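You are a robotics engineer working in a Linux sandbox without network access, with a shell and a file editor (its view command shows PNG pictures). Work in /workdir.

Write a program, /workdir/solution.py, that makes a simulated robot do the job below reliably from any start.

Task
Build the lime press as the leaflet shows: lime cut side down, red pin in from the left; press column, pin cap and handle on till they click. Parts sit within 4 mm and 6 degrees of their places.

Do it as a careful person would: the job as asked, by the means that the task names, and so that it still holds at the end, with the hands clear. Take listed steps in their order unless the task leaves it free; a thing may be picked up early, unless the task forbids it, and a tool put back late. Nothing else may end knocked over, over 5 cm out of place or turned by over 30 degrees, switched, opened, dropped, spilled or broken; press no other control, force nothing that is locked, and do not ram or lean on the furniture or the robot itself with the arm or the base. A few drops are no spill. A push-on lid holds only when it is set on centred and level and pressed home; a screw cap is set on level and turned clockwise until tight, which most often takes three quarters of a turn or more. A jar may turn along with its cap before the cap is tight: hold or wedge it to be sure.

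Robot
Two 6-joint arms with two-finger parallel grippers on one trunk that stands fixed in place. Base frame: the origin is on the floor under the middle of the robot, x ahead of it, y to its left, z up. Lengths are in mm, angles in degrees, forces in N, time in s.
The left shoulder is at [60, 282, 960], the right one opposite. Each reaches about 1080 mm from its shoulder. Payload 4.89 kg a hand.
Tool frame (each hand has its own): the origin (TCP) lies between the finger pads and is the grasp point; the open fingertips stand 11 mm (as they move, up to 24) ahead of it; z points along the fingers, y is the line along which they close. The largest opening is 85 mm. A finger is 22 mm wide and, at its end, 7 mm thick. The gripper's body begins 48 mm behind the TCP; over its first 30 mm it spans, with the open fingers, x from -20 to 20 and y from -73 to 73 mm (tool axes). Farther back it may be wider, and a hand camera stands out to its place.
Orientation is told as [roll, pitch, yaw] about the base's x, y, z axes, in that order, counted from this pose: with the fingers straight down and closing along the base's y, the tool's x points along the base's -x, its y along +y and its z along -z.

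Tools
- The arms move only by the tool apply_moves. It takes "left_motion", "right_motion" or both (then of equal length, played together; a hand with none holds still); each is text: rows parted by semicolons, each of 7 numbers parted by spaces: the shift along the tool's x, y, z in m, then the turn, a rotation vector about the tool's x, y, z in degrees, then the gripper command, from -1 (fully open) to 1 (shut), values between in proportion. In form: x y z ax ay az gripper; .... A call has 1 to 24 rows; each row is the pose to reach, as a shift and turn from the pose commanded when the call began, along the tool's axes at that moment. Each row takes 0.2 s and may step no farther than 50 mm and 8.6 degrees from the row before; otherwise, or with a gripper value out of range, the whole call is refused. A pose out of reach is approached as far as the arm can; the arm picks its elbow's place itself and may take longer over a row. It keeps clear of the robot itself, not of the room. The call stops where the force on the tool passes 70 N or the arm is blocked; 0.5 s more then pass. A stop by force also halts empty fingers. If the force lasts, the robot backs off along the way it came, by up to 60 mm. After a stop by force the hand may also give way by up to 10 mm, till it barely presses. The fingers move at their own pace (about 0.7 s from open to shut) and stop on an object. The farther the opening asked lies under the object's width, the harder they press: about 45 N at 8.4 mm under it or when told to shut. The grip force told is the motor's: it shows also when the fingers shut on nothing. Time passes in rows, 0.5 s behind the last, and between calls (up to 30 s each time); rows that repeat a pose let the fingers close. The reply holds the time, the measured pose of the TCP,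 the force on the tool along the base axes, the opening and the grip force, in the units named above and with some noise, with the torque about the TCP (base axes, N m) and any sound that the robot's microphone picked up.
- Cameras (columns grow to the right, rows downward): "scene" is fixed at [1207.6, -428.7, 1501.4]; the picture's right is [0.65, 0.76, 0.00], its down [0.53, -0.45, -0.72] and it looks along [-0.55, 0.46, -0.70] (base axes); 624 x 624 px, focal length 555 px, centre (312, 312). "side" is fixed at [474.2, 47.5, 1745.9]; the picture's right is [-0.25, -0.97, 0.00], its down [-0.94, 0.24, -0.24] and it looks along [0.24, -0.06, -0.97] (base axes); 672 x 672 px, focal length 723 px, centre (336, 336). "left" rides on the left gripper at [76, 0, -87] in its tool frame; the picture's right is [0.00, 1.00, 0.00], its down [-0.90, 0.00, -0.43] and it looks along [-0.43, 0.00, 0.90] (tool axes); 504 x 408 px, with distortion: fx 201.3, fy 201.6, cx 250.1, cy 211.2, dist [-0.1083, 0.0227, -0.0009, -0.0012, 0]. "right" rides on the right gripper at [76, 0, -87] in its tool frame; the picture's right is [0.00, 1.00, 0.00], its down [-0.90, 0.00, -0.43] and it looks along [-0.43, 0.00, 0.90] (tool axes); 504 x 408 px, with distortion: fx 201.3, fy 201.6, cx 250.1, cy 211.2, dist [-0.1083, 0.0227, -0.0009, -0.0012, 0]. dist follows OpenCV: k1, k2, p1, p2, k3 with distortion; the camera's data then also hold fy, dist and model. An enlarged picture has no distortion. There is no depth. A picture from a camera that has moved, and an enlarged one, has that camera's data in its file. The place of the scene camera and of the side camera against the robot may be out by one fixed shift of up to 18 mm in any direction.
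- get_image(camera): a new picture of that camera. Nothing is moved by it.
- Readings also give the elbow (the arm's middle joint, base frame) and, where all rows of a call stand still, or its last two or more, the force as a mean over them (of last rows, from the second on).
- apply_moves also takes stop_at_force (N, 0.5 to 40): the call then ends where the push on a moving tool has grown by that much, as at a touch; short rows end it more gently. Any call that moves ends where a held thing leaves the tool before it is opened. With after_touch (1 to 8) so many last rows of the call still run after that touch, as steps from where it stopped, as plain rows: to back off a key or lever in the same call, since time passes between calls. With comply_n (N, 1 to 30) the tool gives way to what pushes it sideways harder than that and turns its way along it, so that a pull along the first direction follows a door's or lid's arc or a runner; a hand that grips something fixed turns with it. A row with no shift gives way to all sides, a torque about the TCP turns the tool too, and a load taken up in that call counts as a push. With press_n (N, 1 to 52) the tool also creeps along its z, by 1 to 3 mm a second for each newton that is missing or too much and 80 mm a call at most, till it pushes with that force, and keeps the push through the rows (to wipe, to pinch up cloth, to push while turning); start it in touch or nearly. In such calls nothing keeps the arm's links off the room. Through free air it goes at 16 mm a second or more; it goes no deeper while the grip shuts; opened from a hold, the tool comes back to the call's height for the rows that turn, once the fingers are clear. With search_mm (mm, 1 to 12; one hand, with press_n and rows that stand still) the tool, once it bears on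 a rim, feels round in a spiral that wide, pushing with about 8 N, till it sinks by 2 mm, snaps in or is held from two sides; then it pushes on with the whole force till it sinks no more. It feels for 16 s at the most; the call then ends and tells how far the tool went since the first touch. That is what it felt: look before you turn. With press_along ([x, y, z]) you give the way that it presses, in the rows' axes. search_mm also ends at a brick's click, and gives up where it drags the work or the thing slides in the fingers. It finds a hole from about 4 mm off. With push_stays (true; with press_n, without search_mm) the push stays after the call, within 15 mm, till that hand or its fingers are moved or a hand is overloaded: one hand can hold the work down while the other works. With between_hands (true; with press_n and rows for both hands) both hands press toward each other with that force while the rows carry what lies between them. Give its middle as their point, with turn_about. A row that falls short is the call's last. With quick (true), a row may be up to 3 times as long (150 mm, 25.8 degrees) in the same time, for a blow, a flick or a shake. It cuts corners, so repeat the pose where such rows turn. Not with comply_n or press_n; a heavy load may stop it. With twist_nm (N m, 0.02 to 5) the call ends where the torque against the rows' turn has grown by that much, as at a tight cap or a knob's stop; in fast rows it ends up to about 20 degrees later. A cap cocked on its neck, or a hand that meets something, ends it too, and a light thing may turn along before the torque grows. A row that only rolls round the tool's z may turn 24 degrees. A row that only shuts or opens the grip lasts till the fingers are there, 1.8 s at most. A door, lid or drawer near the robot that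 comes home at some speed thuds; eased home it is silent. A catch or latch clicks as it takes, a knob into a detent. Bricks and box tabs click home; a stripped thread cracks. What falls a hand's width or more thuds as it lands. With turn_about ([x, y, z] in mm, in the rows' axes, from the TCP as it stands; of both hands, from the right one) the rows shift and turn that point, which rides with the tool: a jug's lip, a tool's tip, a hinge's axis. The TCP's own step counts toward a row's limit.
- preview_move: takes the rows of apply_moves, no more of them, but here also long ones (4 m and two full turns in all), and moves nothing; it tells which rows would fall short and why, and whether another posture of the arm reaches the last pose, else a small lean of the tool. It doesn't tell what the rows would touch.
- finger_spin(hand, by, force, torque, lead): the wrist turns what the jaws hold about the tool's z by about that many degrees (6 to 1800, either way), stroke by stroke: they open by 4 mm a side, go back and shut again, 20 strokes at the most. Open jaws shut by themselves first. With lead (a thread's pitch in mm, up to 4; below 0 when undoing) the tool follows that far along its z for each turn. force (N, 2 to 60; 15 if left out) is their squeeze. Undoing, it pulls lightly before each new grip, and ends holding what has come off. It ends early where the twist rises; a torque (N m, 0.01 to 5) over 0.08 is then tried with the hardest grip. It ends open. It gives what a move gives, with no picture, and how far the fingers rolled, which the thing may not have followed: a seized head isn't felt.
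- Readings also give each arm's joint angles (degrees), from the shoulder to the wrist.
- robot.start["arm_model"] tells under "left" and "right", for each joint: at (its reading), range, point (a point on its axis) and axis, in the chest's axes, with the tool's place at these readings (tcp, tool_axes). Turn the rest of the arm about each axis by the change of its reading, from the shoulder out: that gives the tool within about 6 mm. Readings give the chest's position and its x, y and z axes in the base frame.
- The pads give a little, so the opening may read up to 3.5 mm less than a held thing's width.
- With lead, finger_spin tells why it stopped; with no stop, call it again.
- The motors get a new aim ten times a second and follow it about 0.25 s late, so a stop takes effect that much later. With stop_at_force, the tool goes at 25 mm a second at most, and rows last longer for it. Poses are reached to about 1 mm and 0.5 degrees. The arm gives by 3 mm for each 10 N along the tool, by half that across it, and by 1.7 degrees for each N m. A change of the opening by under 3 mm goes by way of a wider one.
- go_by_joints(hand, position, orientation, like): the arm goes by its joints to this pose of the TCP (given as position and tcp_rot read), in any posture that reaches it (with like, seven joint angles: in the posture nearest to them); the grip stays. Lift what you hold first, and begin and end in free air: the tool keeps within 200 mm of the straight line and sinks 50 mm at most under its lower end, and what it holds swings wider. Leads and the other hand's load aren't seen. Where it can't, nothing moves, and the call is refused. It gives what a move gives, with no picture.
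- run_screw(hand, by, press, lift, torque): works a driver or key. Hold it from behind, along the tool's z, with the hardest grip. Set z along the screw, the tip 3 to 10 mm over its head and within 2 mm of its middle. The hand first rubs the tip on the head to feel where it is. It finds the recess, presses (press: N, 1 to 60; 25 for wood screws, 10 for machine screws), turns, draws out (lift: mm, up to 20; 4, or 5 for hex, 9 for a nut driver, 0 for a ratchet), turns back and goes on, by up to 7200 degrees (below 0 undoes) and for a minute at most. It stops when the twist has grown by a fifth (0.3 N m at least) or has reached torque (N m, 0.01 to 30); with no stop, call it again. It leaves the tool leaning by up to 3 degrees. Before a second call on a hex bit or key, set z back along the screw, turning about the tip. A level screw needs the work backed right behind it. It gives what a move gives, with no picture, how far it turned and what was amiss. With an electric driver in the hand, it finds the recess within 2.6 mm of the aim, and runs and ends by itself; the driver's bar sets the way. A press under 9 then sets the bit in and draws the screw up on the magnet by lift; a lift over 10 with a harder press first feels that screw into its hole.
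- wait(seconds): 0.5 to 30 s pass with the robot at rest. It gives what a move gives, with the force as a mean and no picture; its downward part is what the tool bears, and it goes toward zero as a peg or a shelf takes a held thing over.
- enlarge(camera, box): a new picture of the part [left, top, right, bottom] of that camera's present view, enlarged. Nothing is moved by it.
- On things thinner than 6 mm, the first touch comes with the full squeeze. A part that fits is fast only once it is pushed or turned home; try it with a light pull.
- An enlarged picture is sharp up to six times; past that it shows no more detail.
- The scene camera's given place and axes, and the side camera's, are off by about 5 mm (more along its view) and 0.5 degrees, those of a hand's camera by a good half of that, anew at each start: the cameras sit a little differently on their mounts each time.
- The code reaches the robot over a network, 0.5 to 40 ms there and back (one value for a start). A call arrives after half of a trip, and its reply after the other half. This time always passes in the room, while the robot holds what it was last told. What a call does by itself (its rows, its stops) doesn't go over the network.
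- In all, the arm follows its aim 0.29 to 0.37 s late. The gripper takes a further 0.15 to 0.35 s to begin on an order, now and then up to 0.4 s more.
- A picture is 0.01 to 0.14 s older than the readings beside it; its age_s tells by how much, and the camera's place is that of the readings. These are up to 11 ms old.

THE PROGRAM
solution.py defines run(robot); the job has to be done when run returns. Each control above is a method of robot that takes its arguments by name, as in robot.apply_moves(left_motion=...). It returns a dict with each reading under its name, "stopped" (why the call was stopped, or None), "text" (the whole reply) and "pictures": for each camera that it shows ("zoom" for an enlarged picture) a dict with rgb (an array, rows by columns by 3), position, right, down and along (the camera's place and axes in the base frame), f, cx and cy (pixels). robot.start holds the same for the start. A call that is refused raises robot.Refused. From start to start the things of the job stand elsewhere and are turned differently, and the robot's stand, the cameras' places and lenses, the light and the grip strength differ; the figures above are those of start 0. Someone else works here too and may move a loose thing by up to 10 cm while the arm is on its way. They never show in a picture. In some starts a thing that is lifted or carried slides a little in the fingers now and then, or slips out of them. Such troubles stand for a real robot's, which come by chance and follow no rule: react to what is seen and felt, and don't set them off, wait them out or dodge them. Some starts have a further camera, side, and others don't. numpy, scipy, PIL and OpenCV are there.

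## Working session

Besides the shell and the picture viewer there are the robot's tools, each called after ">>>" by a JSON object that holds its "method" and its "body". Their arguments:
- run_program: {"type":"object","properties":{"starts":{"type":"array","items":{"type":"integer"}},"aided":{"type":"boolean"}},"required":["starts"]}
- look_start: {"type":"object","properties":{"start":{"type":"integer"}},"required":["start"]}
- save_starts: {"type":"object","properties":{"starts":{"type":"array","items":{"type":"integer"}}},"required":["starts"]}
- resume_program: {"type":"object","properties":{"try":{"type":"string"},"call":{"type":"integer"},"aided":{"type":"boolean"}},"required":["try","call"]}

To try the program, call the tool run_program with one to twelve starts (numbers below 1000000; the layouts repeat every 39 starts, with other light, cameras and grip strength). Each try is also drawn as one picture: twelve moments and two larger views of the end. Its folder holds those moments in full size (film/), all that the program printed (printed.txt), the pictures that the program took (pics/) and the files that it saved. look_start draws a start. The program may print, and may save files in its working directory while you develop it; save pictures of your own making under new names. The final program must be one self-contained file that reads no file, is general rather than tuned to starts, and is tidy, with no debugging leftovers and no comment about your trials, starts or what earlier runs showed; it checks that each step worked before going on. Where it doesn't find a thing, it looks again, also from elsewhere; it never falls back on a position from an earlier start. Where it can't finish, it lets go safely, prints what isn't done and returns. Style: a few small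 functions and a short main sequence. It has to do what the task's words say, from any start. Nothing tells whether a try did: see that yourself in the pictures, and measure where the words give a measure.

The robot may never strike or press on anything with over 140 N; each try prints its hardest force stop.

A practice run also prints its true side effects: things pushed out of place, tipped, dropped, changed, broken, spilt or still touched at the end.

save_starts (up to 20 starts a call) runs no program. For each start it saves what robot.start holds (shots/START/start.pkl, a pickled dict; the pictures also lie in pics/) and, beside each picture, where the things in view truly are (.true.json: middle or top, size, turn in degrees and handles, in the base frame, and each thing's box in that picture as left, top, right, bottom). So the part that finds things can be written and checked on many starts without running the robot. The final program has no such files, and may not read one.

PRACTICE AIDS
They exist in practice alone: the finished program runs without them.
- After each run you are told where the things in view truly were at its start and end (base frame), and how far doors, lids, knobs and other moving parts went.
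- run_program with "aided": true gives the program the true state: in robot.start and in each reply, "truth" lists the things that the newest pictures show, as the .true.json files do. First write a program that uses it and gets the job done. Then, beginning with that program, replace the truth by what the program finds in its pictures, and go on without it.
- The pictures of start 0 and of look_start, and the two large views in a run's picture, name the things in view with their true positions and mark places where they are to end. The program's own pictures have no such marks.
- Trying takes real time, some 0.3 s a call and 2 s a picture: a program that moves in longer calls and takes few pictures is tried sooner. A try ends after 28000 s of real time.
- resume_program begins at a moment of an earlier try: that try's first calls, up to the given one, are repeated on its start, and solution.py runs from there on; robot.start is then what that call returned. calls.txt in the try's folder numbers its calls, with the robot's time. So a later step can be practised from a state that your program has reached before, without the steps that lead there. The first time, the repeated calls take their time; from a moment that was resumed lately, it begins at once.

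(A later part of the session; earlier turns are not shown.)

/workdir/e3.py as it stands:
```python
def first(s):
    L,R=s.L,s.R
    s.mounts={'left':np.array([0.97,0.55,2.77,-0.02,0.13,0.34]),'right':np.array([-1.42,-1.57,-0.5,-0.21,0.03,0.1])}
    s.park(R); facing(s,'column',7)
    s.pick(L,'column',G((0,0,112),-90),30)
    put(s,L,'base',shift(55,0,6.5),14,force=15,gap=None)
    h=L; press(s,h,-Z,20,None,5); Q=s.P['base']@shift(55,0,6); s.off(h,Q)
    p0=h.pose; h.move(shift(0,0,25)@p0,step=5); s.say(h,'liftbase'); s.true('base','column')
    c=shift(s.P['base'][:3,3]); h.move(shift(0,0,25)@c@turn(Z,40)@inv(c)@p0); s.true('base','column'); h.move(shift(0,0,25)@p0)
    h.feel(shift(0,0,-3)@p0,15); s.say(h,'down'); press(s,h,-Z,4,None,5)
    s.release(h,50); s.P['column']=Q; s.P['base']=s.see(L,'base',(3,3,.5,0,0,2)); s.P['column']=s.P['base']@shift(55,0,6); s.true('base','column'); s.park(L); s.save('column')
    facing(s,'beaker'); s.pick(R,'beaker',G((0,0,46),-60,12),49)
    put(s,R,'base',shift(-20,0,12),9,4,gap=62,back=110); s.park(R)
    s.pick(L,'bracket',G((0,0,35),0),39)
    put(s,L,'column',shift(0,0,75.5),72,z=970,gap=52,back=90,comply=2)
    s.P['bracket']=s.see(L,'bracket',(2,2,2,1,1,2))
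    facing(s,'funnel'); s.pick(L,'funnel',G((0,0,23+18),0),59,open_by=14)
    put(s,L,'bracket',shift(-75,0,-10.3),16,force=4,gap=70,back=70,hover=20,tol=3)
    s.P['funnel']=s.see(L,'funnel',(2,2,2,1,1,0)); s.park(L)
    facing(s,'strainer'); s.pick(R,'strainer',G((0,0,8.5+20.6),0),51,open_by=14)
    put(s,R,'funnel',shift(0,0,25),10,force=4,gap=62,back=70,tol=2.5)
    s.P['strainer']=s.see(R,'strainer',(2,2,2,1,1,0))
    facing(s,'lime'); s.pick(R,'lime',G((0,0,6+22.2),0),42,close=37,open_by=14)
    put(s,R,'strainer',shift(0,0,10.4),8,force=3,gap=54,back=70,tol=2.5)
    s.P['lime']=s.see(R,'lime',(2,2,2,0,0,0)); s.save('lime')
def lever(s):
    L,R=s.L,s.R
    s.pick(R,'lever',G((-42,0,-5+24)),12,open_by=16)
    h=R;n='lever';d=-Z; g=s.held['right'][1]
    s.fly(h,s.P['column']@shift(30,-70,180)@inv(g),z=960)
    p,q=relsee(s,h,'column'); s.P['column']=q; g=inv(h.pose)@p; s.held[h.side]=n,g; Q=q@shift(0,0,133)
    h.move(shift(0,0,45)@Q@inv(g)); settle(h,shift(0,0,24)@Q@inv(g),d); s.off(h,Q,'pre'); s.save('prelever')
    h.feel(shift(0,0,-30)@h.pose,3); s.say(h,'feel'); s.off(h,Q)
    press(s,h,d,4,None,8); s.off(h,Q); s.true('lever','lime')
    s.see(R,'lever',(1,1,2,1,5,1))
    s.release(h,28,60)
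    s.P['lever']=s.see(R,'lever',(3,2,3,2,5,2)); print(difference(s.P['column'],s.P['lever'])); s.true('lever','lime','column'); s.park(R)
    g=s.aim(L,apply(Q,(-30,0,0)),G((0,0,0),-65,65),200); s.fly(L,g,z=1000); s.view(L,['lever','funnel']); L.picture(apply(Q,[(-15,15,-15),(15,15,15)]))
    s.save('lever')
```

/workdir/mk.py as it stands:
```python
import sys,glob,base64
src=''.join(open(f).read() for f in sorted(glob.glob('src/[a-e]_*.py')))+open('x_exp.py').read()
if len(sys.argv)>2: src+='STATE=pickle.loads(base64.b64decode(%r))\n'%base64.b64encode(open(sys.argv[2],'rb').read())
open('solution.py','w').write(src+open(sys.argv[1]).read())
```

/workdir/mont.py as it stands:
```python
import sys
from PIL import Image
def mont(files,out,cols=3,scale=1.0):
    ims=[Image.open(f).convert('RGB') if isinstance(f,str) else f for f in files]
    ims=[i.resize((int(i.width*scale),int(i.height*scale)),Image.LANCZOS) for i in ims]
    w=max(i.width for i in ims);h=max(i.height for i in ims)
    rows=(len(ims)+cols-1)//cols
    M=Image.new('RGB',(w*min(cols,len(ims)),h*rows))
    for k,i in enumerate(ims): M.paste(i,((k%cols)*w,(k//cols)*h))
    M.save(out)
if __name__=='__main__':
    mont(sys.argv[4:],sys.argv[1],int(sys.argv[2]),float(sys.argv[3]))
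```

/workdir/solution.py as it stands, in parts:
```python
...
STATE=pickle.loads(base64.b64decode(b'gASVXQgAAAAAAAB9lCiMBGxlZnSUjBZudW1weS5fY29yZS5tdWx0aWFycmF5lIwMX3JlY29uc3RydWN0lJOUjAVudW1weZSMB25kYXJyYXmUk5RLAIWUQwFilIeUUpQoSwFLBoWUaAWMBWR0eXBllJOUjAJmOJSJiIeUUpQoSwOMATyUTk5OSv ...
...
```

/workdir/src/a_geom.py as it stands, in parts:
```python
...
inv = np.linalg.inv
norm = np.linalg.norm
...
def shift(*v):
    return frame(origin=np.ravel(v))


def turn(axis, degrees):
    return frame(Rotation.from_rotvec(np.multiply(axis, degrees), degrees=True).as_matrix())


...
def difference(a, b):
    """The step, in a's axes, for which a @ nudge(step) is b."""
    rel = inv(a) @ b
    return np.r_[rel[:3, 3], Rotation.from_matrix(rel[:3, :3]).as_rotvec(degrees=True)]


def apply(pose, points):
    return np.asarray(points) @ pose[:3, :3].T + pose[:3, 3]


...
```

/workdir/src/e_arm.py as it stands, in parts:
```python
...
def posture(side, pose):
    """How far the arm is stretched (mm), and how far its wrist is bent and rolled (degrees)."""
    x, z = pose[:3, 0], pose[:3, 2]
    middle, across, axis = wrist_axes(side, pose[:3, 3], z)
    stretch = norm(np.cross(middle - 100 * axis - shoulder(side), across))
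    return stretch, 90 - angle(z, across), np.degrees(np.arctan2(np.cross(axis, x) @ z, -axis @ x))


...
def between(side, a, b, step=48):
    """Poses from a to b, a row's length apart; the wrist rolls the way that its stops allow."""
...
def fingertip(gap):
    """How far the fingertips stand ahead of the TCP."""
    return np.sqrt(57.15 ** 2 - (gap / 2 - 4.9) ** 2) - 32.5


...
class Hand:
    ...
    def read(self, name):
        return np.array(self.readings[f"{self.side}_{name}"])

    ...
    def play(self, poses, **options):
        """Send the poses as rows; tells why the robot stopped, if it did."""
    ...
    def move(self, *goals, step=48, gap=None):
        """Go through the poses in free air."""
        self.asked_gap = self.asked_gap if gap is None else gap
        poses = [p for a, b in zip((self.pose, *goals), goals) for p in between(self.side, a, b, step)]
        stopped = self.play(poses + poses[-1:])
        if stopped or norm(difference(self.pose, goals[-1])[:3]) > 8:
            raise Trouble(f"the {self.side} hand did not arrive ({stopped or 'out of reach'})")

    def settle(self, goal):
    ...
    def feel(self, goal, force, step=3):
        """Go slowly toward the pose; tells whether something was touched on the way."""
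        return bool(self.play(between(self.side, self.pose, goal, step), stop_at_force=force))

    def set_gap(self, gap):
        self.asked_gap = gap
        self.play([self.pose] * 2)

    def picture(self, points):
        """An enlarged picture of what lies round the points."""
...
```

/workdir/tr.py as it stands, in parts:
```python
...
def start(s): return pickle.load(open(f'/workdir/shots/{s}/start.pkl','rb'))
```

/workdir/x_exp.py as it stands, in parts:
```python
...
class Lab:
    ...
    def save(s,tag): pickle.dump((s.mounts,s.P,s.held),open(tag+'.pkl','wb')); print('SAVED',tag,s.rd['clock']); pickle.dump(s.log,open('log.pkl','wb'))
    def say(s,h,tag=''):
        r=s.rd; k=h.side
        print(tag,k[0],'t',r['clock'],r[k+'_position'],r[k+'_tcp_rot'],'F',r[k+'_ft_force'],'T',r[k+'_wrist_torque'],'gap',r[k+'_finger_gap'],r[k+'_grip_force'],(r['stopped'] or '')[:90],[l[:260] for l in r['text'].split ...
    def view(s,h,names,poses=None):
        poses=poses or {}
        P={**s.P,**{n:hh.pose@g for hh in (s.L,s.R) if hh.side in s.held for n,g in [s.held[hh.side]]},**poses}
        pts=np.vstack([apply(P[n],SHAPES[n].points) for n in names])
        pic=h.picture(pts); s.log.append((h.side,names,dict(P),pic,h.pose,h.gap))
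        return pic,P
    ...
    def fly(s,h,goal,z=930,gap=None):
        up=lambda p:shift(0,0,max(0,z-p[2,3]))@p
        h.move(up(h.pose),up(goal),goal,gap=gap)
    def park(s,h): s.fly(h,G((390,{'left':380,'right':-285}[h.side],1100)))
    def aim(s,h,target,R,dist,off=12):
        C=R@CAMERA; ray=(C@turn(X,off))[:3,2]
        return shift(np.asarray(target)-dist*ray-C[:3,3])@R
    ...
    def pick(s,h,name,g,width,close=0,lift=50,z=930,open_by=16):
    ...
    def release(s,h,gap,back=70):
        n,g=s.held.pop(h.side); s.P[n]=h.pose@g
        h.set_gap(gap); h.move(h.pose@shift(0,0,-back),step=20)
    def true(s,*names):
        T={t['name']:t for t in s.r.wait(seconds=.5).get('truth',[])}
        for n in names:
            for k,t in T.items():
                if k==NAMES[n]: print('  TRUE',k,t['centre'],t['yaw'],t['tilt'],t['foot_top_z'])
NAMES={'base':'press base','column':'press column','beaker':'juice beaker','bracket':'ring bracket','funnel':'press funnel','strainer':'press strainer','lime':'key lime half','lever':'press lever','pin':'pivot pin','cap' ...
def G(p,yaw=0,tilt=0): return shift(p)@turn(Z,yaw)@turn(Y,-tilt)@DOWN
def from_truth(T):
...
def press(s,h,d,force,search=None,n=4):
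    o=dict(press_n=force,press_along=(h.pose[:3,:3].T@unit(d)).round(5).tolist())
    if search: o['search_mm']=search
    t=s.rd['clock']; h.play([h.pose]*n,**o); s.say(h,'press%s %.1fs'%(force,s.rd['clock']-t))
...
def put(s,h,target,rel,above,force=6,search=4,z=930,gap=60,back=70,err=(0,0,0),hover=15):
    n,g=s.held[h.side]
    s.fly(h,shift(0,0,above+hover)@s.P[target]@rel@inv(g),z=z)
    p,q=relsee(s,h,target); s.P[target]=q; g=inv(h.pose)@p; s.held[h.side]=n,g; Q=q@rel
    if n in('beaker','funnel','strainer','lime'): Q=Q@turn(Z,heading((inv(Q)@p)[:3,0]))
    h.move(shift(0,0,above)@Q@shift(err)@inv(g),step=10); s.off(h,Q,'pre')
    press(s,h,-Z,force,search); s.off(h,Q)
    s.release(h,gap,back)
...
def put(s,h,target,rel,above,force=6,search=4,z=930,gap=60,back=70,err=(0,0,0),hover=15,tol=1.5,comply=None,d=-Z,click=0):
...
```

View /workdir/v/m.png

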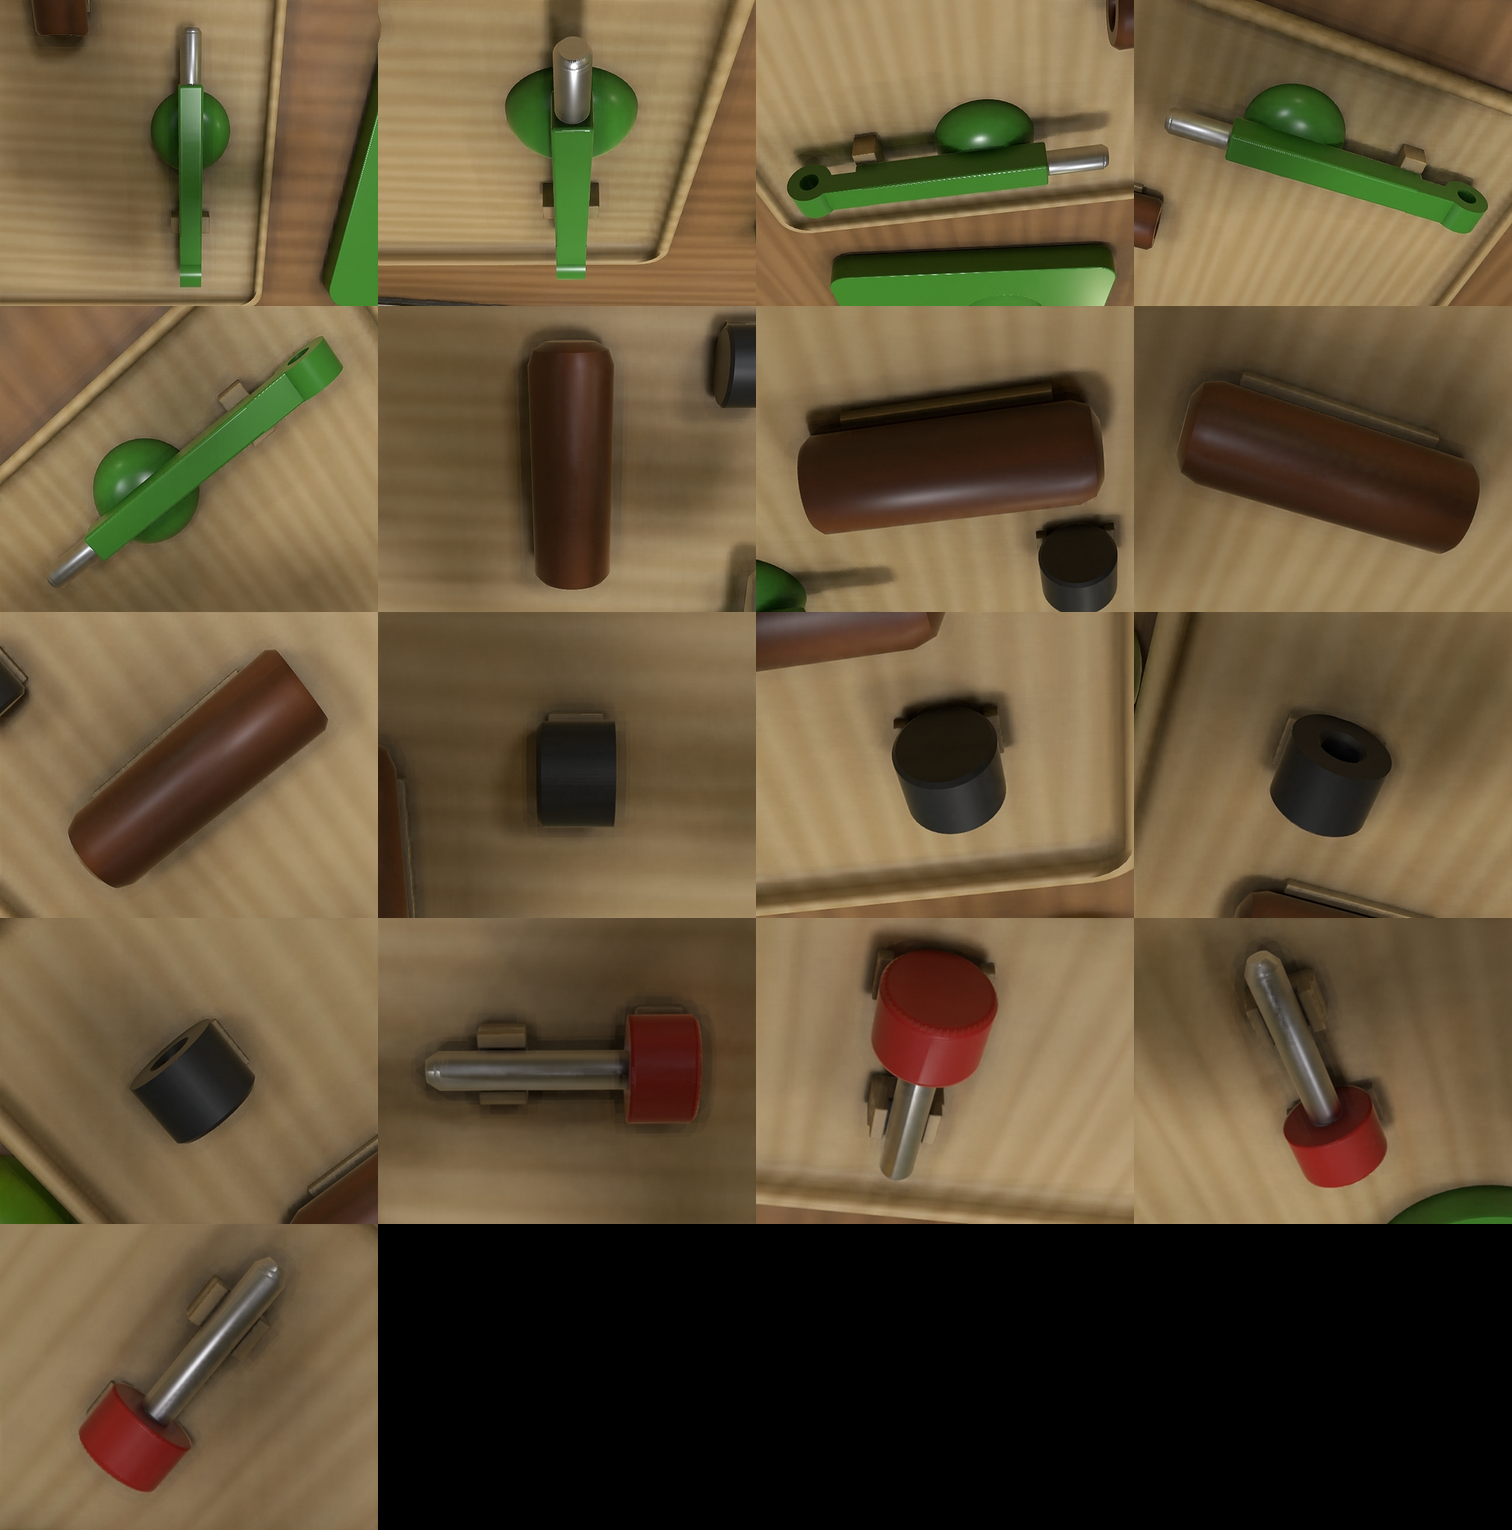

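```bash
cd /workdir && python3 - <<'E'
s=open('src/e_arm.py').read()
s=s.replace('''        poses = [p for a, b in zip((self.pose, *goals), goals) for p in between(self.side, a, b, step)]
        stopped = self.play(poses + poses[-1:])
        if stopped or''','''        poses = [p for a, b in zip((self.pose, *goals), goals) for p in between(self.side, a, b, step)]
        stopped = self.play(poses + poses[-1:])
        if not stopped and norm(difference(self.pose, goals[-1])[:3]) > 3:
            stopped = self.play(between(self.side, self.pose, goals[-1], step) + poses[-1:])
        if stopped or''')
open('src/e_arm.py','w').write(s)
e=open('e3.py').read()
a=e.index("    p0=h.pose; h.move"); b=e.index("    s.release(h,50)")
e=e[:a]+"    press(s,h,-Z,3,None,5)\n"+e[b:]
e=e.replace("    g=s.aim(L,apply(Q,(-30,0,0)),G((0,0,0),-65,65),200); s.fly(L,g,z=1000); s.view(L,['lever','funnel']); L.picture(apply(Q,[(-15,15,-15),(15,15,15)]))\n","")
open('e3.py','w').write(e)
E
cat > e6a.py <<'E'
def tipG(tip,yaw,tilt,gap): return G(tip,yaw,tilt)@shift(0,0,-fingertip(gap))
def endgame(s):
    L,R=s.L,s.R
    s.pick(L,'pin',tipG((0,11.7,-4.2),-90,28,22),22,open_by=12)
    d=-s.P['column'][:3,1]
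    put(s,L,'column',shift(0,15,133),47,force=8,search=3,z=960,gap=None,d=d,hover=10,tol=1.5); s.true('pin','lever','column'); s.save('pin')
    s.pick(R,'cap',tipG((0,-12.5,-4.2),90,28,22),22,open_by=12)
    put(s,R,'column',shift(0,-15,133),17,force=8,search=3,z=960,gap=None,d=-d,hover=15,tol=3); s.true('cap','pin'); s.say(L,'L')
    press(s,R,-d,20,None,6); s.say(L,'L'); s.true('cap','pin','column','base'); press(s,R,-d,2,None,6)
    s.release(R,34,60); s.true('cap','pin'); s.save('cap')
    s.pick(R,'handle',tipG((-35,0,-5.5),0,0,24),24,open_by=12)
    s.P['lever']=s.P['lever']; d=s.P['lever'][:3,0]
    put(s,R,'lever',shift(-100,0,0)@turn(X,15),29,force=8,search=3,z=960,gap=None,d=d,hover=10,tol=3); s.true('handle','lever'); s.say(L,'L')
    press(s,R,d,20,None,6); s.say(L,'L'); s.true('handle','lever','column','base'); press(s,R,d,2,None,6)
    s.release(R,36,60); s.release(L,34,60); s.true(*NAMES); s.save('end')
def spin(s):
    h=s.R; B=s.P['base']; s.park(s.L)
    g=tipG((21.5,0,12.8),90,0,36)
    if posture('right',B@g)[2]<0: pass
    s.fly(h,B@g@shift(0,0,-60),gap=46); s.view(h,['base']); print(posture('right',h.pose))
    h.move(B@g@shift(0,0,-10)); h.feel(B@g@shift(0,0,3),6); s.say(h,'down'); print(difference(B@g,h.pose))
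    h.move(shift(0,0,1.5)@h.pose); h.set_gap(0); s.say(h,'shut'); s.view(h,['base']); s.true('base')
    p=h.pose; h.move(shift(0,0,8)@p,step=3); s.say(h,'lift'); s.true('base'); h.move(p,step=3); s.say(h,'down')
    c=shift(B[:3,3]); sg=1 if posture('right',p)[2]*posture('right',turn(Z,5)@p)[2]>0 and abs(posture('right',p@turn(Z,-5))[2])<abs(posture('right',p)[2]) else -1
    for k in range(1,7):
        h.play([c@turn(Z,sg*a)@inv(c)@p for a in np.arange(30*k-25,30*k+1,5)]); s.say(h,'turn'); s.true('base')
    h.set_gap(46); h.move(shift(0,0,80)@h.pose); s.view(h,['base']); s.true('base'); s.save('spun')
def run(robot):
    s=Lab(robot); s.P=from_truth({t['name']:t for t in robot.start['truth']})
    try:
        if abs(s.P['base'][0,3]-657)<3:
            s.P=STATE[1]; first(s); lever(s); endgame(s)
        else: spin(s)
    finally: s.save('last')
E
cat e3.py e6a.py > e6.py; python3 mk.py e6.py s38.pkl
```

```text
(no output)
```

>>> {"method": "run_program", "body": {"starts": [38,32], "aided": true}}

```text
start 38: the program crashed; ended at 176 s after 105 calls; force stops 0; side effects: none; picture: runs/024_start38/film.png
truly, at the start (base frame, mm): press base middle [657.0, 21.0, 749.0], turned -95.0 degrees; juice beaker middle [668.0, -355.0, 766.0], turned -107.0 degrees; ring bracket middle [564.0, 250.0, 762.0], turned -90.0 degrees; press funnel middle [507.0, -16.0, 756.0], turned 114.0 degrees; press strainer middle [582.0, -332.0, 748.0], turned -105.0 degrees; key lime half middle [461.0, -136.0, 751.0], turned 76.0 degrees; press lever middle [651.0, -125.0, 759.0], turned -90.0 degrees; pivot pin middle [552.0, 161.0, 756.0], turned 90.0 degrees; press column middle [708.0, 338.0, 812.0], turned -83.0 degrees; pin cap middle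 [524.0, -135.0, 756.0], turned 92.0 degrees; lever handle middle [552.0, -185.0, 757.0], turned -90.0 degrees; left press parts tray middle [612.0, 210.0, 754.0], turned -90.0 degrees; right press parts tray middle [612.0, -180.0, 748.0], turned -90.0 degrees
truly, at the end (base frame, mm): press base middle [657.0, 21.0, 749.0], turned -95.0 degrees; juice beaker middle [637.0, 22.0, 778.0], turned -114.0 degrees; ring bracket middle [668.0, 20.0, 838.0], turned -95.0 degrees; press funnel middle [637.0, 24.0, 827.0], turned 108.0 degrees; press strainer middle [583.0, -333.0, 748.0], turned -106.0 degrees; key lime half middle [461.0, -136.0, 751.0], turned 76.0 degrees; press lever middle [651.0, -125.0, 759.0], turned -90.0 degrees; pivot pin middle [552.0, 161.0, 756.0], turned 90.0 degrees; press column middle [712.0, 16.0, 818.0], turned -95.0 degrees; pin cap middle [524.0, -135.0, 756.0], turned 92.0 degrees; lever handle middle [552.0, -185.0, 757.0], turned -90.0 degrees; right press parts tray middle [612.0, -180.0, 748.0], turned -90.0 degrees; lime press leaflet middle [947.0, -90.0, 873.0], turned -103.0 degrees
0.4, 0.5, -0.1]']
  off  [-0.07  0.79  1.35 -0.09 -0.42  0.08]
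  see bracket [-0.3  -0.03 -0.3   0.02 -0.29 -0.07] 0.57
  see funnel [ 0.96  0.78 -0.16 -0.    0.   -0.06] 0.75
at l t 136.1 [508.5, -14.7, 780.0] [-0.2, -0.1, -0.3] F [0.8, 0.3, 0.0] T [-0.02, 0.0, 0.02] gap 73.1 0.1  []
  held vs plan [-0.6   0.    0.84  0.2   0.1   0.24]
shut l t 138.4 [508.5, -14.7, 780.2] [-0.2, -0.1, -0.3] F [-0.4, 0.1, 0.7] T [0.03, -0.02, 0.01] gap 58.0 29.1  []
lift l t 139.9 [508.6, -14.7, 830.8] [-0.2, -0.1, -0.3] F [-0.2, -0.1, -0.6] T [0.01, 0.02, 0.02] gap 58.0 28.6  []
  see funnel [ 0.17  0.5  -0.64  0.44  0.23 -0.01] 0.65
  held funnel tool-frame change [-0.34  0.42  0.57 -0.25  0.31 -0.15] 0.68
  target bracket [ 0.51 -0.23 -1.28  0.04  0.1   0.11] 0.53
  settled 3 [ 0.03 -0.43  1.  ]
  off pre [ 0.02  0.39 15.    0.    0.03 -0.  ]
feel l t 152.1 [637.7, 23.9, 851.8] [-0.5, -0.8, -5.6] F [0.3, 0.2, 0.9] T [0.01, -0.02, 0.04] gap 58.0 28.4 stopped in row 5 (left hand): the force on the tool changed by as much as was asked; the c []
  off  [-0.29  0.68  2.    0.1   0.02 -0.1 ]
  see funnel [ 0.08  0.24 -0.49  0.14 -0.22  0.  ] 0.75
  see strainer [-0.2  -0.37  0.08 -0.   -0.   -2.12] 0.76
at r t 172.2 [582.1, -332.5, 768.8] [0.0, -0.1, -2.1] F [-0.1, 0.0, -0.5] T [-0.02, 0.0, 0.01] gap 65.0 0.2  []
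  held vs plan [-0.35  0.    0.38 -0.    0.1  -0.02]
shut r t 174.3 [581.3, -331.8, 769.0] [-0.2, 0.1, -2.1] F [0.7, -0.1, -0.4] T [-0.01, -0.02, -0.02] gap 51.0 29.1  []
SAVED last 176.2
Traceback (most recent call last):
  File "solution.py", line 656, in run
    s.P=STATE[1]; first(s); lever(s); endgame(s)
                  ~~~~~^^^
  File "solution.py", line 606, in first
    facing(s,'strainer'); s.pick(R,'strainer',G((0,0,8.5+20.6),0),51,open_by=14)
                          ~~~~~~^^^^^^^^^^^^^^^^^^^^^^^^^^^^^^^^^^^^^^^^^^^^^^^^
  File "solution.py", line 512, in pick
    h.move(shift(0,0,lift)@h.pose,step=20); s.say(h,'lift')
    ~~~~~~^^^^^^^^^^^^^^^^^^^^^^^^^^^^^^^^
  File "solution.py", line 436, in move
    raise Trouble(f"the {self.side} hand did not arrive ({stopped or 'out of reach'})")
<run_path>.Trouble: the right hand did not arrive (stopped in row 4 (right hand): the held thing left the tool; the commanded pose is now the measured one)

start 32: the program crashed; ended at 19 s after 14 calls; force stops 0; side effects: none; picture: runs/024_start32/film.png
truly, at the start (base frame, mm): press base middle [706.0, 10.0, 749.0], turned 93.0 degrees; juice beaker middle [490.0, -341.0, 766.0], turned -9.0 degrees; ring bracket middle [564.0, 250.0, 762.0], turned -90.0 degrees; press funnel middle [760.0, 268.0, 757.0], turned 68.0 degrees; press strainer middle [802.0, -286.0, 748.0], turned 63.0 degrees; key lime half middle [684.0, -349.0, 751.0], turned -62.0 degrees; press lever middle [651.0, -125.0, 759.0], turned -90.0 degrees; pivot pin middle [552.0, 161.0, 756.0], turned 90.0 degrees; press column middle [772.0, 131.0, 812.0], turned 63.0 degrees; pin cap middle [524.0, -135.0, 756.0], turned 92.0 degrees; lever handle middle [552.0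, -185.0, 757.0], turned -90.0 degrees; right press parts tray middle [612.0, -180.0, 748.0], turned -90.0 degrees; left press parts tray middle [612.0, 210.0, 754.0], turned -90.0 degrees; lime press leaflet middle [936.0, 54.0, 873.0], turned -89.0 degrees
truly, at the end (base frame, mm): press base middle [709.0, 11.0, 749.0], turned 93.0 degrees; juice beaker middle [490.0, -341.0, 766.0], turned -9.0 degrees; ring bracket middle [564.0, 250.0, 762.0], turned -90.0 degrees; press funnel middle [760.0, 268.0, 757.0], turned 68.0 degrees; press strainer middle [802.0, -286.0, 748.0], turned 63.0 degrees; key lime half middle [684.0, -349.0, 751.0], turned -62.0 degrees; press lever middle [651.0, -125.0, 759.0], turned -90.0 degrees; pivot pin middle [552.0, 161.0, 756.0], turned 90.0 degrees; press column middle [772.0, 131.0, 812.0], turned 63.0 degrees; pin cap middle [524.0, -135.0, 756.0], turned 92.0 degrees; lever handle middle [552.0, -185.0, 757.0], turned -90.0 degrees; right press parts tray middle [612.0, -180.0, 748.0], turned -90.0 degrees; left press parts tray middle [612.0, 210.0, 754.0], turned -90.0 degrees; lime press leaflet middle [936.0, 54.0, 873.0], turned -89.0 degrees
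(np.float64(656.6206110553641), np.float64(-0.15001206129605293), np.float64(-111.30059505241381))
down r t 11.0 [685.7, 8.7, 773.9] [0.0, -0.2, -87.0] F [-0.2, 0.1, 2.0] T [0.01, -0.02, -0.05] gap 46.3 0.0  []
[-0.24  1.16  2.03 -0.   -0.2  -0.  ]
shut r t 13.5 [684.7, 8.8, 775.5] [-0.1, -0.2, -87.0] F [-4.1, -1.5, 3.0] T [-0.09, 0.39, -0.04] gap 36.3 33.8  []
  TRUE press base [706.0, 10.0, 749.0] 93.0 0 [740.0, 757.0]
lift r t 17.4 [685.0, 9.7, 784.9] [0.4, -0.2, -86.9] F [-11.1, -2.0, -6.2] T [-0.27, -0.55, -0.11] gap 32.4 22.3  []
  TRUE press base [709.0, 11.0, 749.0] 93.0 0 [740.0, 757.0]
SAVED last 19.1
Traceback (most recent call last):
  File "solution.py", line 657, in run
    else: spin(s)
          ~~~~^^^
  File "solution.py", line 647, in spin
    p=h.pose; h.move(shift(0,0,8)@p,step=3); s.say(h,'lift'); s.true('base'); h.move(p,step=3); s.say(h,'down')
                                                                              ~~~~~~^^^^^^^^^^
  File "solution.py", line 436, in move
    raise Trouble(f"the {self.side} hand did not arrive ({stopped or 'out of reach'})")
<run_path>.Trouble: the right hand did not arrive (stopped in row 1 (right hand): the held thing left the tool; the commanded pose is now the measured one)
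```

```bash
cd /workdir && python3 - <<'E'
s=open('x_exp.py').read()
s=s.replace("""        h.move(shift(0,0,lift)@h.pose,step=20); s.say(h,'lift')
""","""        try: h.move(shift(0,0,lift)@h.pose,step=20)
        except Trouble as e: print(e); h.play([h.pose]*3)
        s.say(h,'lift')
""")
open('x_exp.py','w').write(s)
s=open('e6a.py').read()
s=s.replace("p=h.pose; h.move(shift(0,0,8)@p,step=3); s.say(h,'lift'); s.true('base'); h.move(p,step=3); s.say(h,'down')","p=h.pose")
s=s.replace("h.move(shift(0,0,1.5)@h.pose)","h.move(shift(0,0,.5)@h.pose)")
open('e6a.py','w').write(s)
E
cat e3.py e6a.py > e6.py; python3 mk.py e6.py s38.pkl; python3 - <<'E'
import pickle
from PIL import Image
log=pickle.load(open('/workdir/runs/024_start32/log.pkl','rb'))
for i,l in enumerate(log): Image.fromarray(l[3]['rgb']).save('/workdir/v/tmp%d.png'%i)
E
python3 mont.py v/m.png 2 1.2 v/tmp0.png v/tmp1.png
```

```text
(no output)
```

View /workdir/v/m.png

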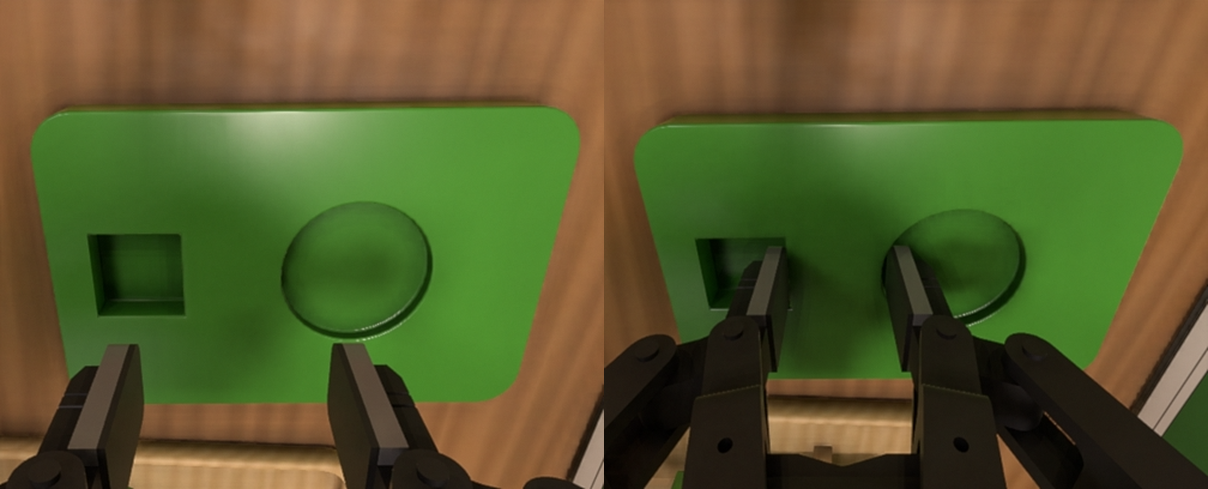

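>>> {"method": "run_program", "body": {"starts": [38,32], "aided": true}}

```text
start 38: the program ran to its end; ended at 360 s after 234 calls; force stops 0; side effects: none; picture: runs/025_start38/film.png
truly, at the start (base frame, mm): press base middle [657.0, 21.0, 749.0], turned -95.0 degrees; juice beaker middle [668.0, -355.0, 766.0], turned -107.0 degrees; ring bracket middle [564.0, 250.0, 762.0], turned -90.0 degrees; press funnel middle [507.0, -16.0, 756.0], turned 114.0 degrees; press strainer middle [582.0, -332.0, 748.0], turned -105.0 degrees; key lime half middle [461.0, -136.0, 751.0], turned 76.0 degrees; press lever middle [651.0, -125.0, 759.0], turned -90.0 degrees; pivot pin middle [552.0, 161.0, 756.0], turned 90.0 degrees; press column middle [708.0, 338.0, 812.0], turned -83.0 degrees; pin cap middle [524.0, -135.0, 756.0], turned 92.0 degrees; lever handle middle [552.0, -185.0, 757.0], turned -90.0 degrees; left press parts tray middle [612.0, 210.0, 754.0], turned -90.0 degrees; right press parts tray middle [612.0, -180.0, 748.0], turned -90.0 degrees
truly, at the end (base frame, mm): press base middle [657.0, 21.0, 749.0], turned -95.0 degrees; juice beaker middle [637.0, 23.0, 778.0], turned -112.0 degrees; ring bracket middle [669.0, 19.0, 838.0], turned -95.0 degrees; press funnel middle [637.0, 23.0, 826.0], turned 110.0 degrees; press strainer middle [637.0, 24.0, 843.0], turned -116.0 degrees; key lime half middle [638.0, 24.0, 857.0], turned 62.0 degrees; press lever middle [694.0, 17.0, 877.0], turned -96.0 degrees; pivot pin middle [714.0, 47.0, 785.0], turned -96.0 degrees; press column middle [712.0, 16.0, 818.0], turned -95.0 degrees; pin cap middle [708.0, -128.0, 756.0], turned -85.0 degrees; lever handle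 middle [616.0, 25.0, 880.0], turned -95.0 degrees; left press parts tray middle [612.0, 210.0, 754.0], turned -90.0 degrees; right press parts tray middle [612.0, -180.0, 748.0], turned -90.0 degrees; lime press leaflet middle [947.0, -90.0, 873.0], turned -103.0 degrees
-0.  ] 0.54
  target lever [-0.57  0.17 -0.29 -0.   -0.03  0.17] 0.20
  settled 0 [-0.69 -0.33 -0.08]
  off pre [-28.38   0.7   -0.14   0.39   0.13   0.14]
feel r t 339.5 [554.3, 24.6, 899.7] [15.1, -3.3, -4.9] F [0.0, 0.6, -0.1] T [-0.01, 0.05, 0.02] gap 23.7 28.9 stopped in row 5 (right hand): the force on the tool changed by as much as was asked; the  []
  off  [-19.18   0.42  -0.64   0.4    0.23   0.12]
press8 7.7s r t 347.2 [613.8, 19.1, 901.0] [15.0, -2.3, -4.8] F [-3.1, -0.2, -1.0] T [0.01, 0.15, 0.02] gap 23.7 28.9 stopped in row 4 (right hand): it sank and bears again, or is held from two sides; the com ['the right tool went since the first touch: [1.4, -0.1, -1.3]', 'heard: snap']
  off  [40.24 -0.43 -1.66  0.3   1.22 -0.05]
  TRUE lever handle [616.0, 24.0, 883.0] -94.0 91 [868.0, 899.0]
  TRUE press lever [694.0, 18.0, 881.0] -95.0 91 [865.0, 897.0]
L l t 347.2 [716.2, 71.3, 895.1] [0.2, -43.3, -95.1] F [0.6, -0.1, 0.0] T [0.03, 0.0, -0.01] gap 22.0 28.9 stopped in row 4 (right hand): it sank and bears again, or is held from two sides; the com ['the right tool went since the first touch: [1.4, -0.1, -1.3]', 'heard: snap']
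press20 2.9s r t 350.1 [616.6, 19.3, 902.0] [14.9, -1.9, -4.9] F [-17.7, -0.7, 3.1] T [-0.05, 0.21, -0.07] gap 23.7 28.8  []
L l t 350.1 [716.0, 71.4, 895.6] [0.3, -43.3, -95.1] F [1.2, 0.4, 1.3] T [-0.02, -0.01, 0.03] gap 22.0 28.9  []
  TRUE lever handle [618.0, 24.0, 885.0] -95.0 91 [870.0, 899.0]
  TRUE press lever [696.0, 18.0, 882.0] -95.0 91 [866.0, 897.0]
  TRUE press column [713.0, 16.0, 819.0] -95.0 1 [746.0, 891.0]
  TRUE press base [657.0, 21.0, 750.0] -95.0 1 [740.0, 760.0]
press2 3.0s r t 353.1 [613.9, 19.3, 900.8] [15.0, -2.2, -4.7] F [-3.7, 1.0, -0.4] T [0.04, 0.21, 0.09] gap 23.7 28.5  []
  TRUE press base [657.0, 21.0, 749.0] -95.0 0 [740.0, 758.0]
  TRUE press column [712.0, 16.0, 818.0] -95.0 0 [746.0, 891.0]
  TRUE juice beaker [637.0, 23.0, 778.0] -112.0 0 [752.0, 804.0]
  TRUE ring bracket [669.0, 19.0, 838.0] -95.0 1 [820.0, 856.0]
  TRUE press funnel [637.0, 23.0, 826.0] 110.0 1 [810.0, 843.0]
  TRUE press strainer [637.0, 24.0, 843.0] -116.0 1 [835.0, 852.0]
  TRUE key lime half [638.0, 24.0, 857.0] 62.0 1 [846.0, 869.0]
  TRUE press lever [694.0, 17.0, 877.0] -96.0 91 [862.0, 892.0]
  TRUE pivot pin [714.0, 47.0, 785.0] -96.0 0 [757.0, 813.0]
  TRUE pin cap [708.0, -128.0, 756.0] -85.0 90 [744.0, 768.0]
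  TRUE lever handle [616.0, 25.0, 880.0] -95.0 91 [865.0, 894.0]
SAVED end 359.4
SAVED last 359.4

start 32: the program ran to its end; ended at 37 s after 26 calls; force stops 0; side effects: none; picture: runs/025_start32/film.png
truly, at the start (base frame, mm): press base middle [706.0, 10.0, 749.0], turned 93.0 degrees; juice beaker middle [490.0, -341.0, 766.0], turned -9.0 degrees; ring bracket middle [564.0, 250.0, 762.0], turned -90.0 degrees; press funnel middle [760.0, 268.0, 757.0], turned 68.0 degrees; press strainer middle [802.0, -286.0, 748.0], turned 63.0 degrees; key lime half middle [684.0, -349.0, 751.0], turned -62.0 degrees; press lever middle [651.0, -125.0, 759.0], turned -90.0 degrees; pivot pin middle [552.0, 161.0, 756.0], turned 90.0 degrees; press column middle [772.0, 131.0, 812.0], turned 63.0 degrees; pin cap middle [524.0, -135.0, 756.0], turned 92.0 degrees; lever handle middle [552.0, -185.0, 757.0], turned -90.0 degrees; right press parts tray middle [612.0, -180.0, 748.0], turned -90.0 degrees; left press parts tray middle [612.0, 210.0, 754.0], turned -90.0 degrees; lime press leaflet middle [936.0, 54.0, 873.0], turned -89.0 degrees
truly, at the end (base frame, mm): press base middle [705.0, 9.0, 749.0], turned -91.0 degrees; juice beaker middle [490.0, -341.0, 766.0], turned -9.0 degrees; ring bracket middle [564.0, 250.0, 762.0], turned -90.0 degrees; press funnel middle [760.0, 268.0, 757.0], turned 68.0 degrees; press strainer middle [802.0, -286.0, 748.0], turned 63.0 degrees; key lime half middle [684.0, -349.0, 751.0], turned -62.0 degrees; press lever middle [653.0, -131.0, 759.0], turned -91.0 degrees; pivot pin middle [552.0, 161.0, 756.0], turned 90.0 degrees; press column middle [772.0, 131.0, 812.0], turned 63.0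 degrees; pin cap middle [526.0, -137.0, 756.0], turned -1.0 degrees; lever handle middle [553.0, -188.0, 757.0], turned -91.0 degrees; lime press leaflet middle [936.0, 54.0, 873.0], turned -89.0 degrees; right press parts tray middle [613.0, -184.0, 748.0], turned -91.0 degrees; left press parts tray middle [612.0, 210.0, 754.0], turned -90.0 degrees
(np.float64(655.6897603887026), np.float64(-0.12969928193562907), np.float64(-111.50746957743965))
down r t 10.7 [685.3, 8.7, 774.2] [-0.3, 0.1, -86.6] F [0.5, 0.7, 1.3] T [-0.01, 0.0, 0.02] gap 46.3 0.2  []
[-0.21  0.76  1.73  0.3   0.1  -0.4 ]
shut r t 13.8 [684.9, 8.7, 775.5] [-0.5, -0.1, -86.7] F [-5.8, -3.4, 3.7] T [0.06, -0.44, -0.08] gap 36.2 33.3  []
  TRUE press base [706.0, 10.0, 749.0] 93.0 0 [740.0, 758.0]
turn r t 16.6 [689.7, -1.7, 775.5] [0.1, 0.0, -58.2] F [0.0, 1.2, 4.8] T [-0.4, 0.3, -0.87] gap 37.0 34.0  []
  TRUE press base [708.0, 11.0, 749.0] 118.0 0 [740.0, 758.0]
turn r t 19.6 [696.9, -8.2, 775.3] [0.0, 0.1, -27.4] F [1.3, 1.0, 0.5] T [0.32, -0.09, -1.24] gap 37.0 33.6  []
  TRUE press base [706.0, 12.0, 749.0] 149.0 0 [740.0, 757.0]
turn r t 22.5 [707.9, -10.5, 775.3] [-0.4, 0.2, 3.8] F [1.2, 1.9, 3.9] T [0.55, 0.14, -1.06] gap 37.0 33.8  []
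  TRUE press base [705.0, 11.0, 749.0] 180.0 0 [740.0, 757.0]
turn r t 25.4 [716.9, -8.1, 775.8] [-0.7, 0.3, 33.2] F [1.2, -1.2, 3.5] T [0.21, 0.3, -1.21] gap 37.0 33.6  []
  TRUE press base [704.0, 9.0, 749.0] -151.0 0 [740.0, 757.0]
turn r t 28.3 [724.4, 1.3, 775.4] [-0.6, 0.0, 63.1] F [-0.6, 0.1, 5.2] T [0.13, 0.02, -1.18] gap 37.0 34.0  []
  TRUE press base [705.0, 10.0, 749.0] -121.0 0 [740.0, 757.0]
turn r t 31.1 [726.7, 11.0, 775.3] [-0.6, 0.2, 93.4] F [1.7, -0.4, 3.3] T [-0.18, 0.35, -1.2] gap 37.0 33.8  []
  TRUE press base [705.0, 9.0, 749.0] -91.0 0 [740.0, 757.0]
  TRUE press base [705.0, 9.0, 749.0] -91.0 0 [740.0, 757.0]
SAVED spun 35.6
SAVED last 35.6
```

```bash
cd /workdir && grep -n "SAVED lime" runs/025_start38/printed.txt; awk '/SAVED lime/{f=1} f' runs/025_start38/printed.txt | cut -c1-330 | head -75; grep -n "LOST" runs/025_start38/printed.txt
```

```text
86:SAVED lime 209.7
SAVED lime 209.7
  see lever [-0.61 -0.48 -0.88 -0.   -0.    0.1 ] 0.65
at r t 221.3 [665.0, -125.0, 781.4] [-0.4, 0.0, 0.1] F [0.0, -0.6, 0.0] T [0.01, 0.0, 0.01] gap 28.4 0.1  []
  held vs plan [ 0.39  0.    0.21  0.4   0.   -0.  ]
shut r t 222.8 [665.0, -125.0, 781.4] [-0.4, 0.0, 0.1] F [-0.7, 0.0, -0.6] T [0.01, 0.0, 0.04] gap 11.7 28.9  []
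lift r t 224.3 [664.7, -123.8, 831.6] [-0.4, 0.0, 0.1] F [0.5, -0.5, -0.6] T [0.01, -0.05, -0.01] gap 11.7 28.8  []
  see lever [ 0.29 -0.54 -1.38 -0.5  -0.48 -0.06] 0.62
  held lever tool-frame change [-0.07 -0.86  1.82 -0.13 -1.13 -0.04] 0.57
  target column [-1.01 -0.84 -0.42  0.04  0.08  0.62] 0.49
  settled 3 [-0.29  0.16 -0.48]
  off pre [ 0.26  0.05 24.63  0.33 -0.2   0.15]
SAVED prelever 235.2
feel r t 236.5 [670.8, 20.4, 919.8] [-0.3, 1.1, -5.0] F [-1.2, -0.3, 0.6] T [0.02, -0.09, 0.0] gap 11.7 27.9 stopped in row 3 (right hand): the force on the tool changed by as much as was asked; the  []
  off  [ 0.67  0.52 22.    0.33 -0.3   0.05]
press4 2.3s r t 238.8 [670.0, 19.7, 907.0] [-0.3, 1.2, -4.9] F [0.0, 0.3, -0.6] T [-0.01, -0.03, 0.01] gap 11.7 29.2  []
  off  [-0.04 -0.15  9.13  0.33 -0.2   0.15]
  TRUE press lever [655.0, 21.0, 885.0] -95.0 89 [869.0, 900.0]
  TRUE key lime half [636.0, 22.0, 857.0] 71.0 1 [846.0, 869.0]
  see lever [-0.17  0.35  0.42 -0.35  0.4   0.09] 0.56
  see lever [-0.02  0.18  0.06 -0.17 -1.81 -0.03] 0.52
[ -0.06   0.02 142.19   0.17  -2.01   0.12]
  TRUE press lever [655.0, 21.0, 873.0] -95.0 92 [857.0, 889.0]
  TRUE key lime half [638.0, 22.0, 857.0] 70.0 1 [846.0, 869.0]
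  TRUE press column [712.0, 16.0, 818.0] -95.0 0 [746.0, 891.0]
SAVED lever 249.4
  see pin [ 0.61  0.59 -0.61  0.    0.    0.09] 0.68
at l t 261.8 [553.0, 199.6, 772.3] [0.4, -28.1, -90.0] F [0.4, 0.3, -0.7] T [0.02, 0.01, -0.01] gap 33.9 0.1  []
  held vs plan [ 0.   -0.86  0.33  0.1   0.35 -0.1 ]
shut l t 263.3 [553.0, 199.6, 772.3] [0.4, -28.1, -90.0] F [1.2, -1.0, 0.1] T [0.01, 0.0, -0.03] gap 22.0 28.6  []
lift l t 264.8 [553.3, 199.6, 822.9] [0.4, -28.1, -90.0] F [0.7, 0.4, 0.4] T [-0.01, -0.01, -0.04] gap 22.0 28.8  []
  see pin [ 0.63 -0.66 -0.16  1.08 -0.02 -0.82] 0.81
  held pin tool-frame change [-10.63   0.16  11.62  -0.11  15.06  -0.15] 0.54
  target column [ 0.78  0.63  0.47 -0.03 -0.16  0.19] 0.45
  settled 4 [-0.18  0.48 -0.44]
  off pre [ 0.38 46.53  0.47 -0.01  0.09  0.05]
feel l t 278.2 [716.5, 71.8, 895.5] [0.2, -43.5, -95.0] F [-0.2, 4.0, 3.9] T [-0.1, 0.01, 0.02] gap 22.0 29.1  []
  off  [-0.43 -0.97  1.5  -0.21  0.09  0.05]
  TRUE pivot pin [713.0, 32.0, 894.0] -97.0 64 [872.0, 916.0]
  TRUE press lever [655.0, 21.0, 873.0] -95.0 91 [857.0, 889.0]
  TRUE press column [712.0, 16.0, 818.0] -95.0 0 [746.0, 891.0]
SAVED pin 278.2
  see cap [ 0.31 -1.42 -0.35 -0.    0.   -1.84] 0.76
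at r t 292.3 [523.7, -152.9, 773.4] [0.2, -28.2, 90.5] F [-0.4, 0.2, 0.0] T [0.01, -0.01, -0.02] gap 34.2 0.1  []
  held vs plan [ 0.    0.5  -0.56 -0.2  -0.18 -0.43]
shut r t 293.8 [523.7, -152.9, 773.4] [0.2, -28.2, 90.5] F [-0.2, -0.7, -0.4] T [-0.01, 0.01, -0.01] gap 21.6 28.9  []
lift r t 295.2 [523.5, -151.5, 822.4] [0.0, -28.2, 90.5] F [0.1, 0.3, 0.6] T [0.03, -0.04, 0.04] gap 21.6 28.6  []
  see cap [ 0.38  0.33 -0.69 -1.11  0.01  0.45] 0.77
  held cap tool-frame change [-1.67 -0.01  1.37  0.21  2.53  0.19] 0.64
  target column [-0.69  0.26 -0.13  0.03 -0.02 -0.01] 0.48
  settled 1 [-0.17  0.63 -0.18]
  off pre [  0.26 -17.71   0.03  -0.33  -0.1   -0.11]
feel r t 305.2 [707.5, -25.7, 896.1] [0.3, -30.2, 85.6] F [-0.2, -0.6, -0.8] T [-0.09, 0.0, 0.01] gap 21.6 28.9 stopped in row 5 (right hand): the force on the tool changed by as much as was asked; the  []
  off  [-0.92 -0.28  0.41 -0.43 -0.1  -0.11]
  TRUE pin cap [709.0, -7.0, 879.0] 148.0 91 [868.0, 890.0]
  TRUE pivot pin [713.0, 32.0, 894.0] -97.0 62 [872.0, 917.0]
L l t 305.2 [716.2, 71.5, 895.1] [0.2, -43.3, -95.0] F [-0.1, -0.6, 0.3] T [0.0, 0.0, 0.01] gap 22.0 29.2 stopped in row 5 (right hand): the force on the tool changed by as much as was asked; the  []
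press20 3.0s r t 308.2 [708.0, -22.1, 897.9] [0.4, -29.6, 85.6] F [-4.8, -15.8, 2.7] T [-0.27, 0.07, 0.06] gap 21.6 29.4  []
L l t 308.2 [716.4, 72.3, 896.6] [0.3, -43.4, -95.1] F [-0.5, 3.3, 2.7] T [-0.1, 0.04, 0.0] gap 22.0 28.7  []
  TRUE pin cap [709.0, -4.0, 881.0] -138.0 89 [869.0, 892.0]
  TRUE pivot pin [713.0, 33.0, 896.0] -97.0 62 [874.0, 919.0]
  TRUE press column [712.0, 18.0, 819.0] -95.0 1 [746.0, 892.0]
  TRUE press base [657.0, 21.0, 750.0] -95.0 1 [740.0, 760.0]
press2 2.9s r t 311.1 [707.8, -25.1, 896.3] [0.3, -30.3, 85.6] F [-0.4, -0.3, -0.2] T [-0.03, -0.01, 0.01] gap 21.6 28.5  []
  TRUE pin cap [708.0, -128.0, 756.0] -85.0 90 [744.0, 768.0]
  TRUE pivot pin [713.0, 32.0, 894.0] -97.0 62 [872.0, 917.0]
SAVED cap 314.1
  see handle [-0.24 -0.56 -0.18 -0.    0.    0.09] 0.54
at r t 329.1 [551.1, -186.0, 775.0] [-0.2, 0.0, 0.2] F [-0.8, 0.0, -0.7] T [0.03, -0.01, -0.04] gap 36.4 0.1  []
  held vs plan [ 0.67  0.    0.53  0.2   0.   -0.11]
shut r t 330.6 [551.1, -186.0, 775.2] [0.2, -0.4, 0.2] F [-0.3, 0.1, 1.1] T [0.01, 0.03, 0.02] gap 23.7 28.8  []
lift r t 332.1 [550.8, -183.8, 825.4] [0.2, -0.3, 0.2] F [-0.6, 0.0, -0.3] T [-0.03, -0.01, -0.03] gap 23.7 29.3  []
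  see handle [ 0.97 -0.35 -2.31  0.19  1.86  0.11] 0.56
  held handle tool-frame change [-1.72 -0.76  1.2  -0.16  1.76 -0.  ] 0.54
  target lever [-0.57  0.17 -0.29 -0.   -0.03  0.17] 0.20
  settled 0 [-0.69 -0.33 -0.08]
```

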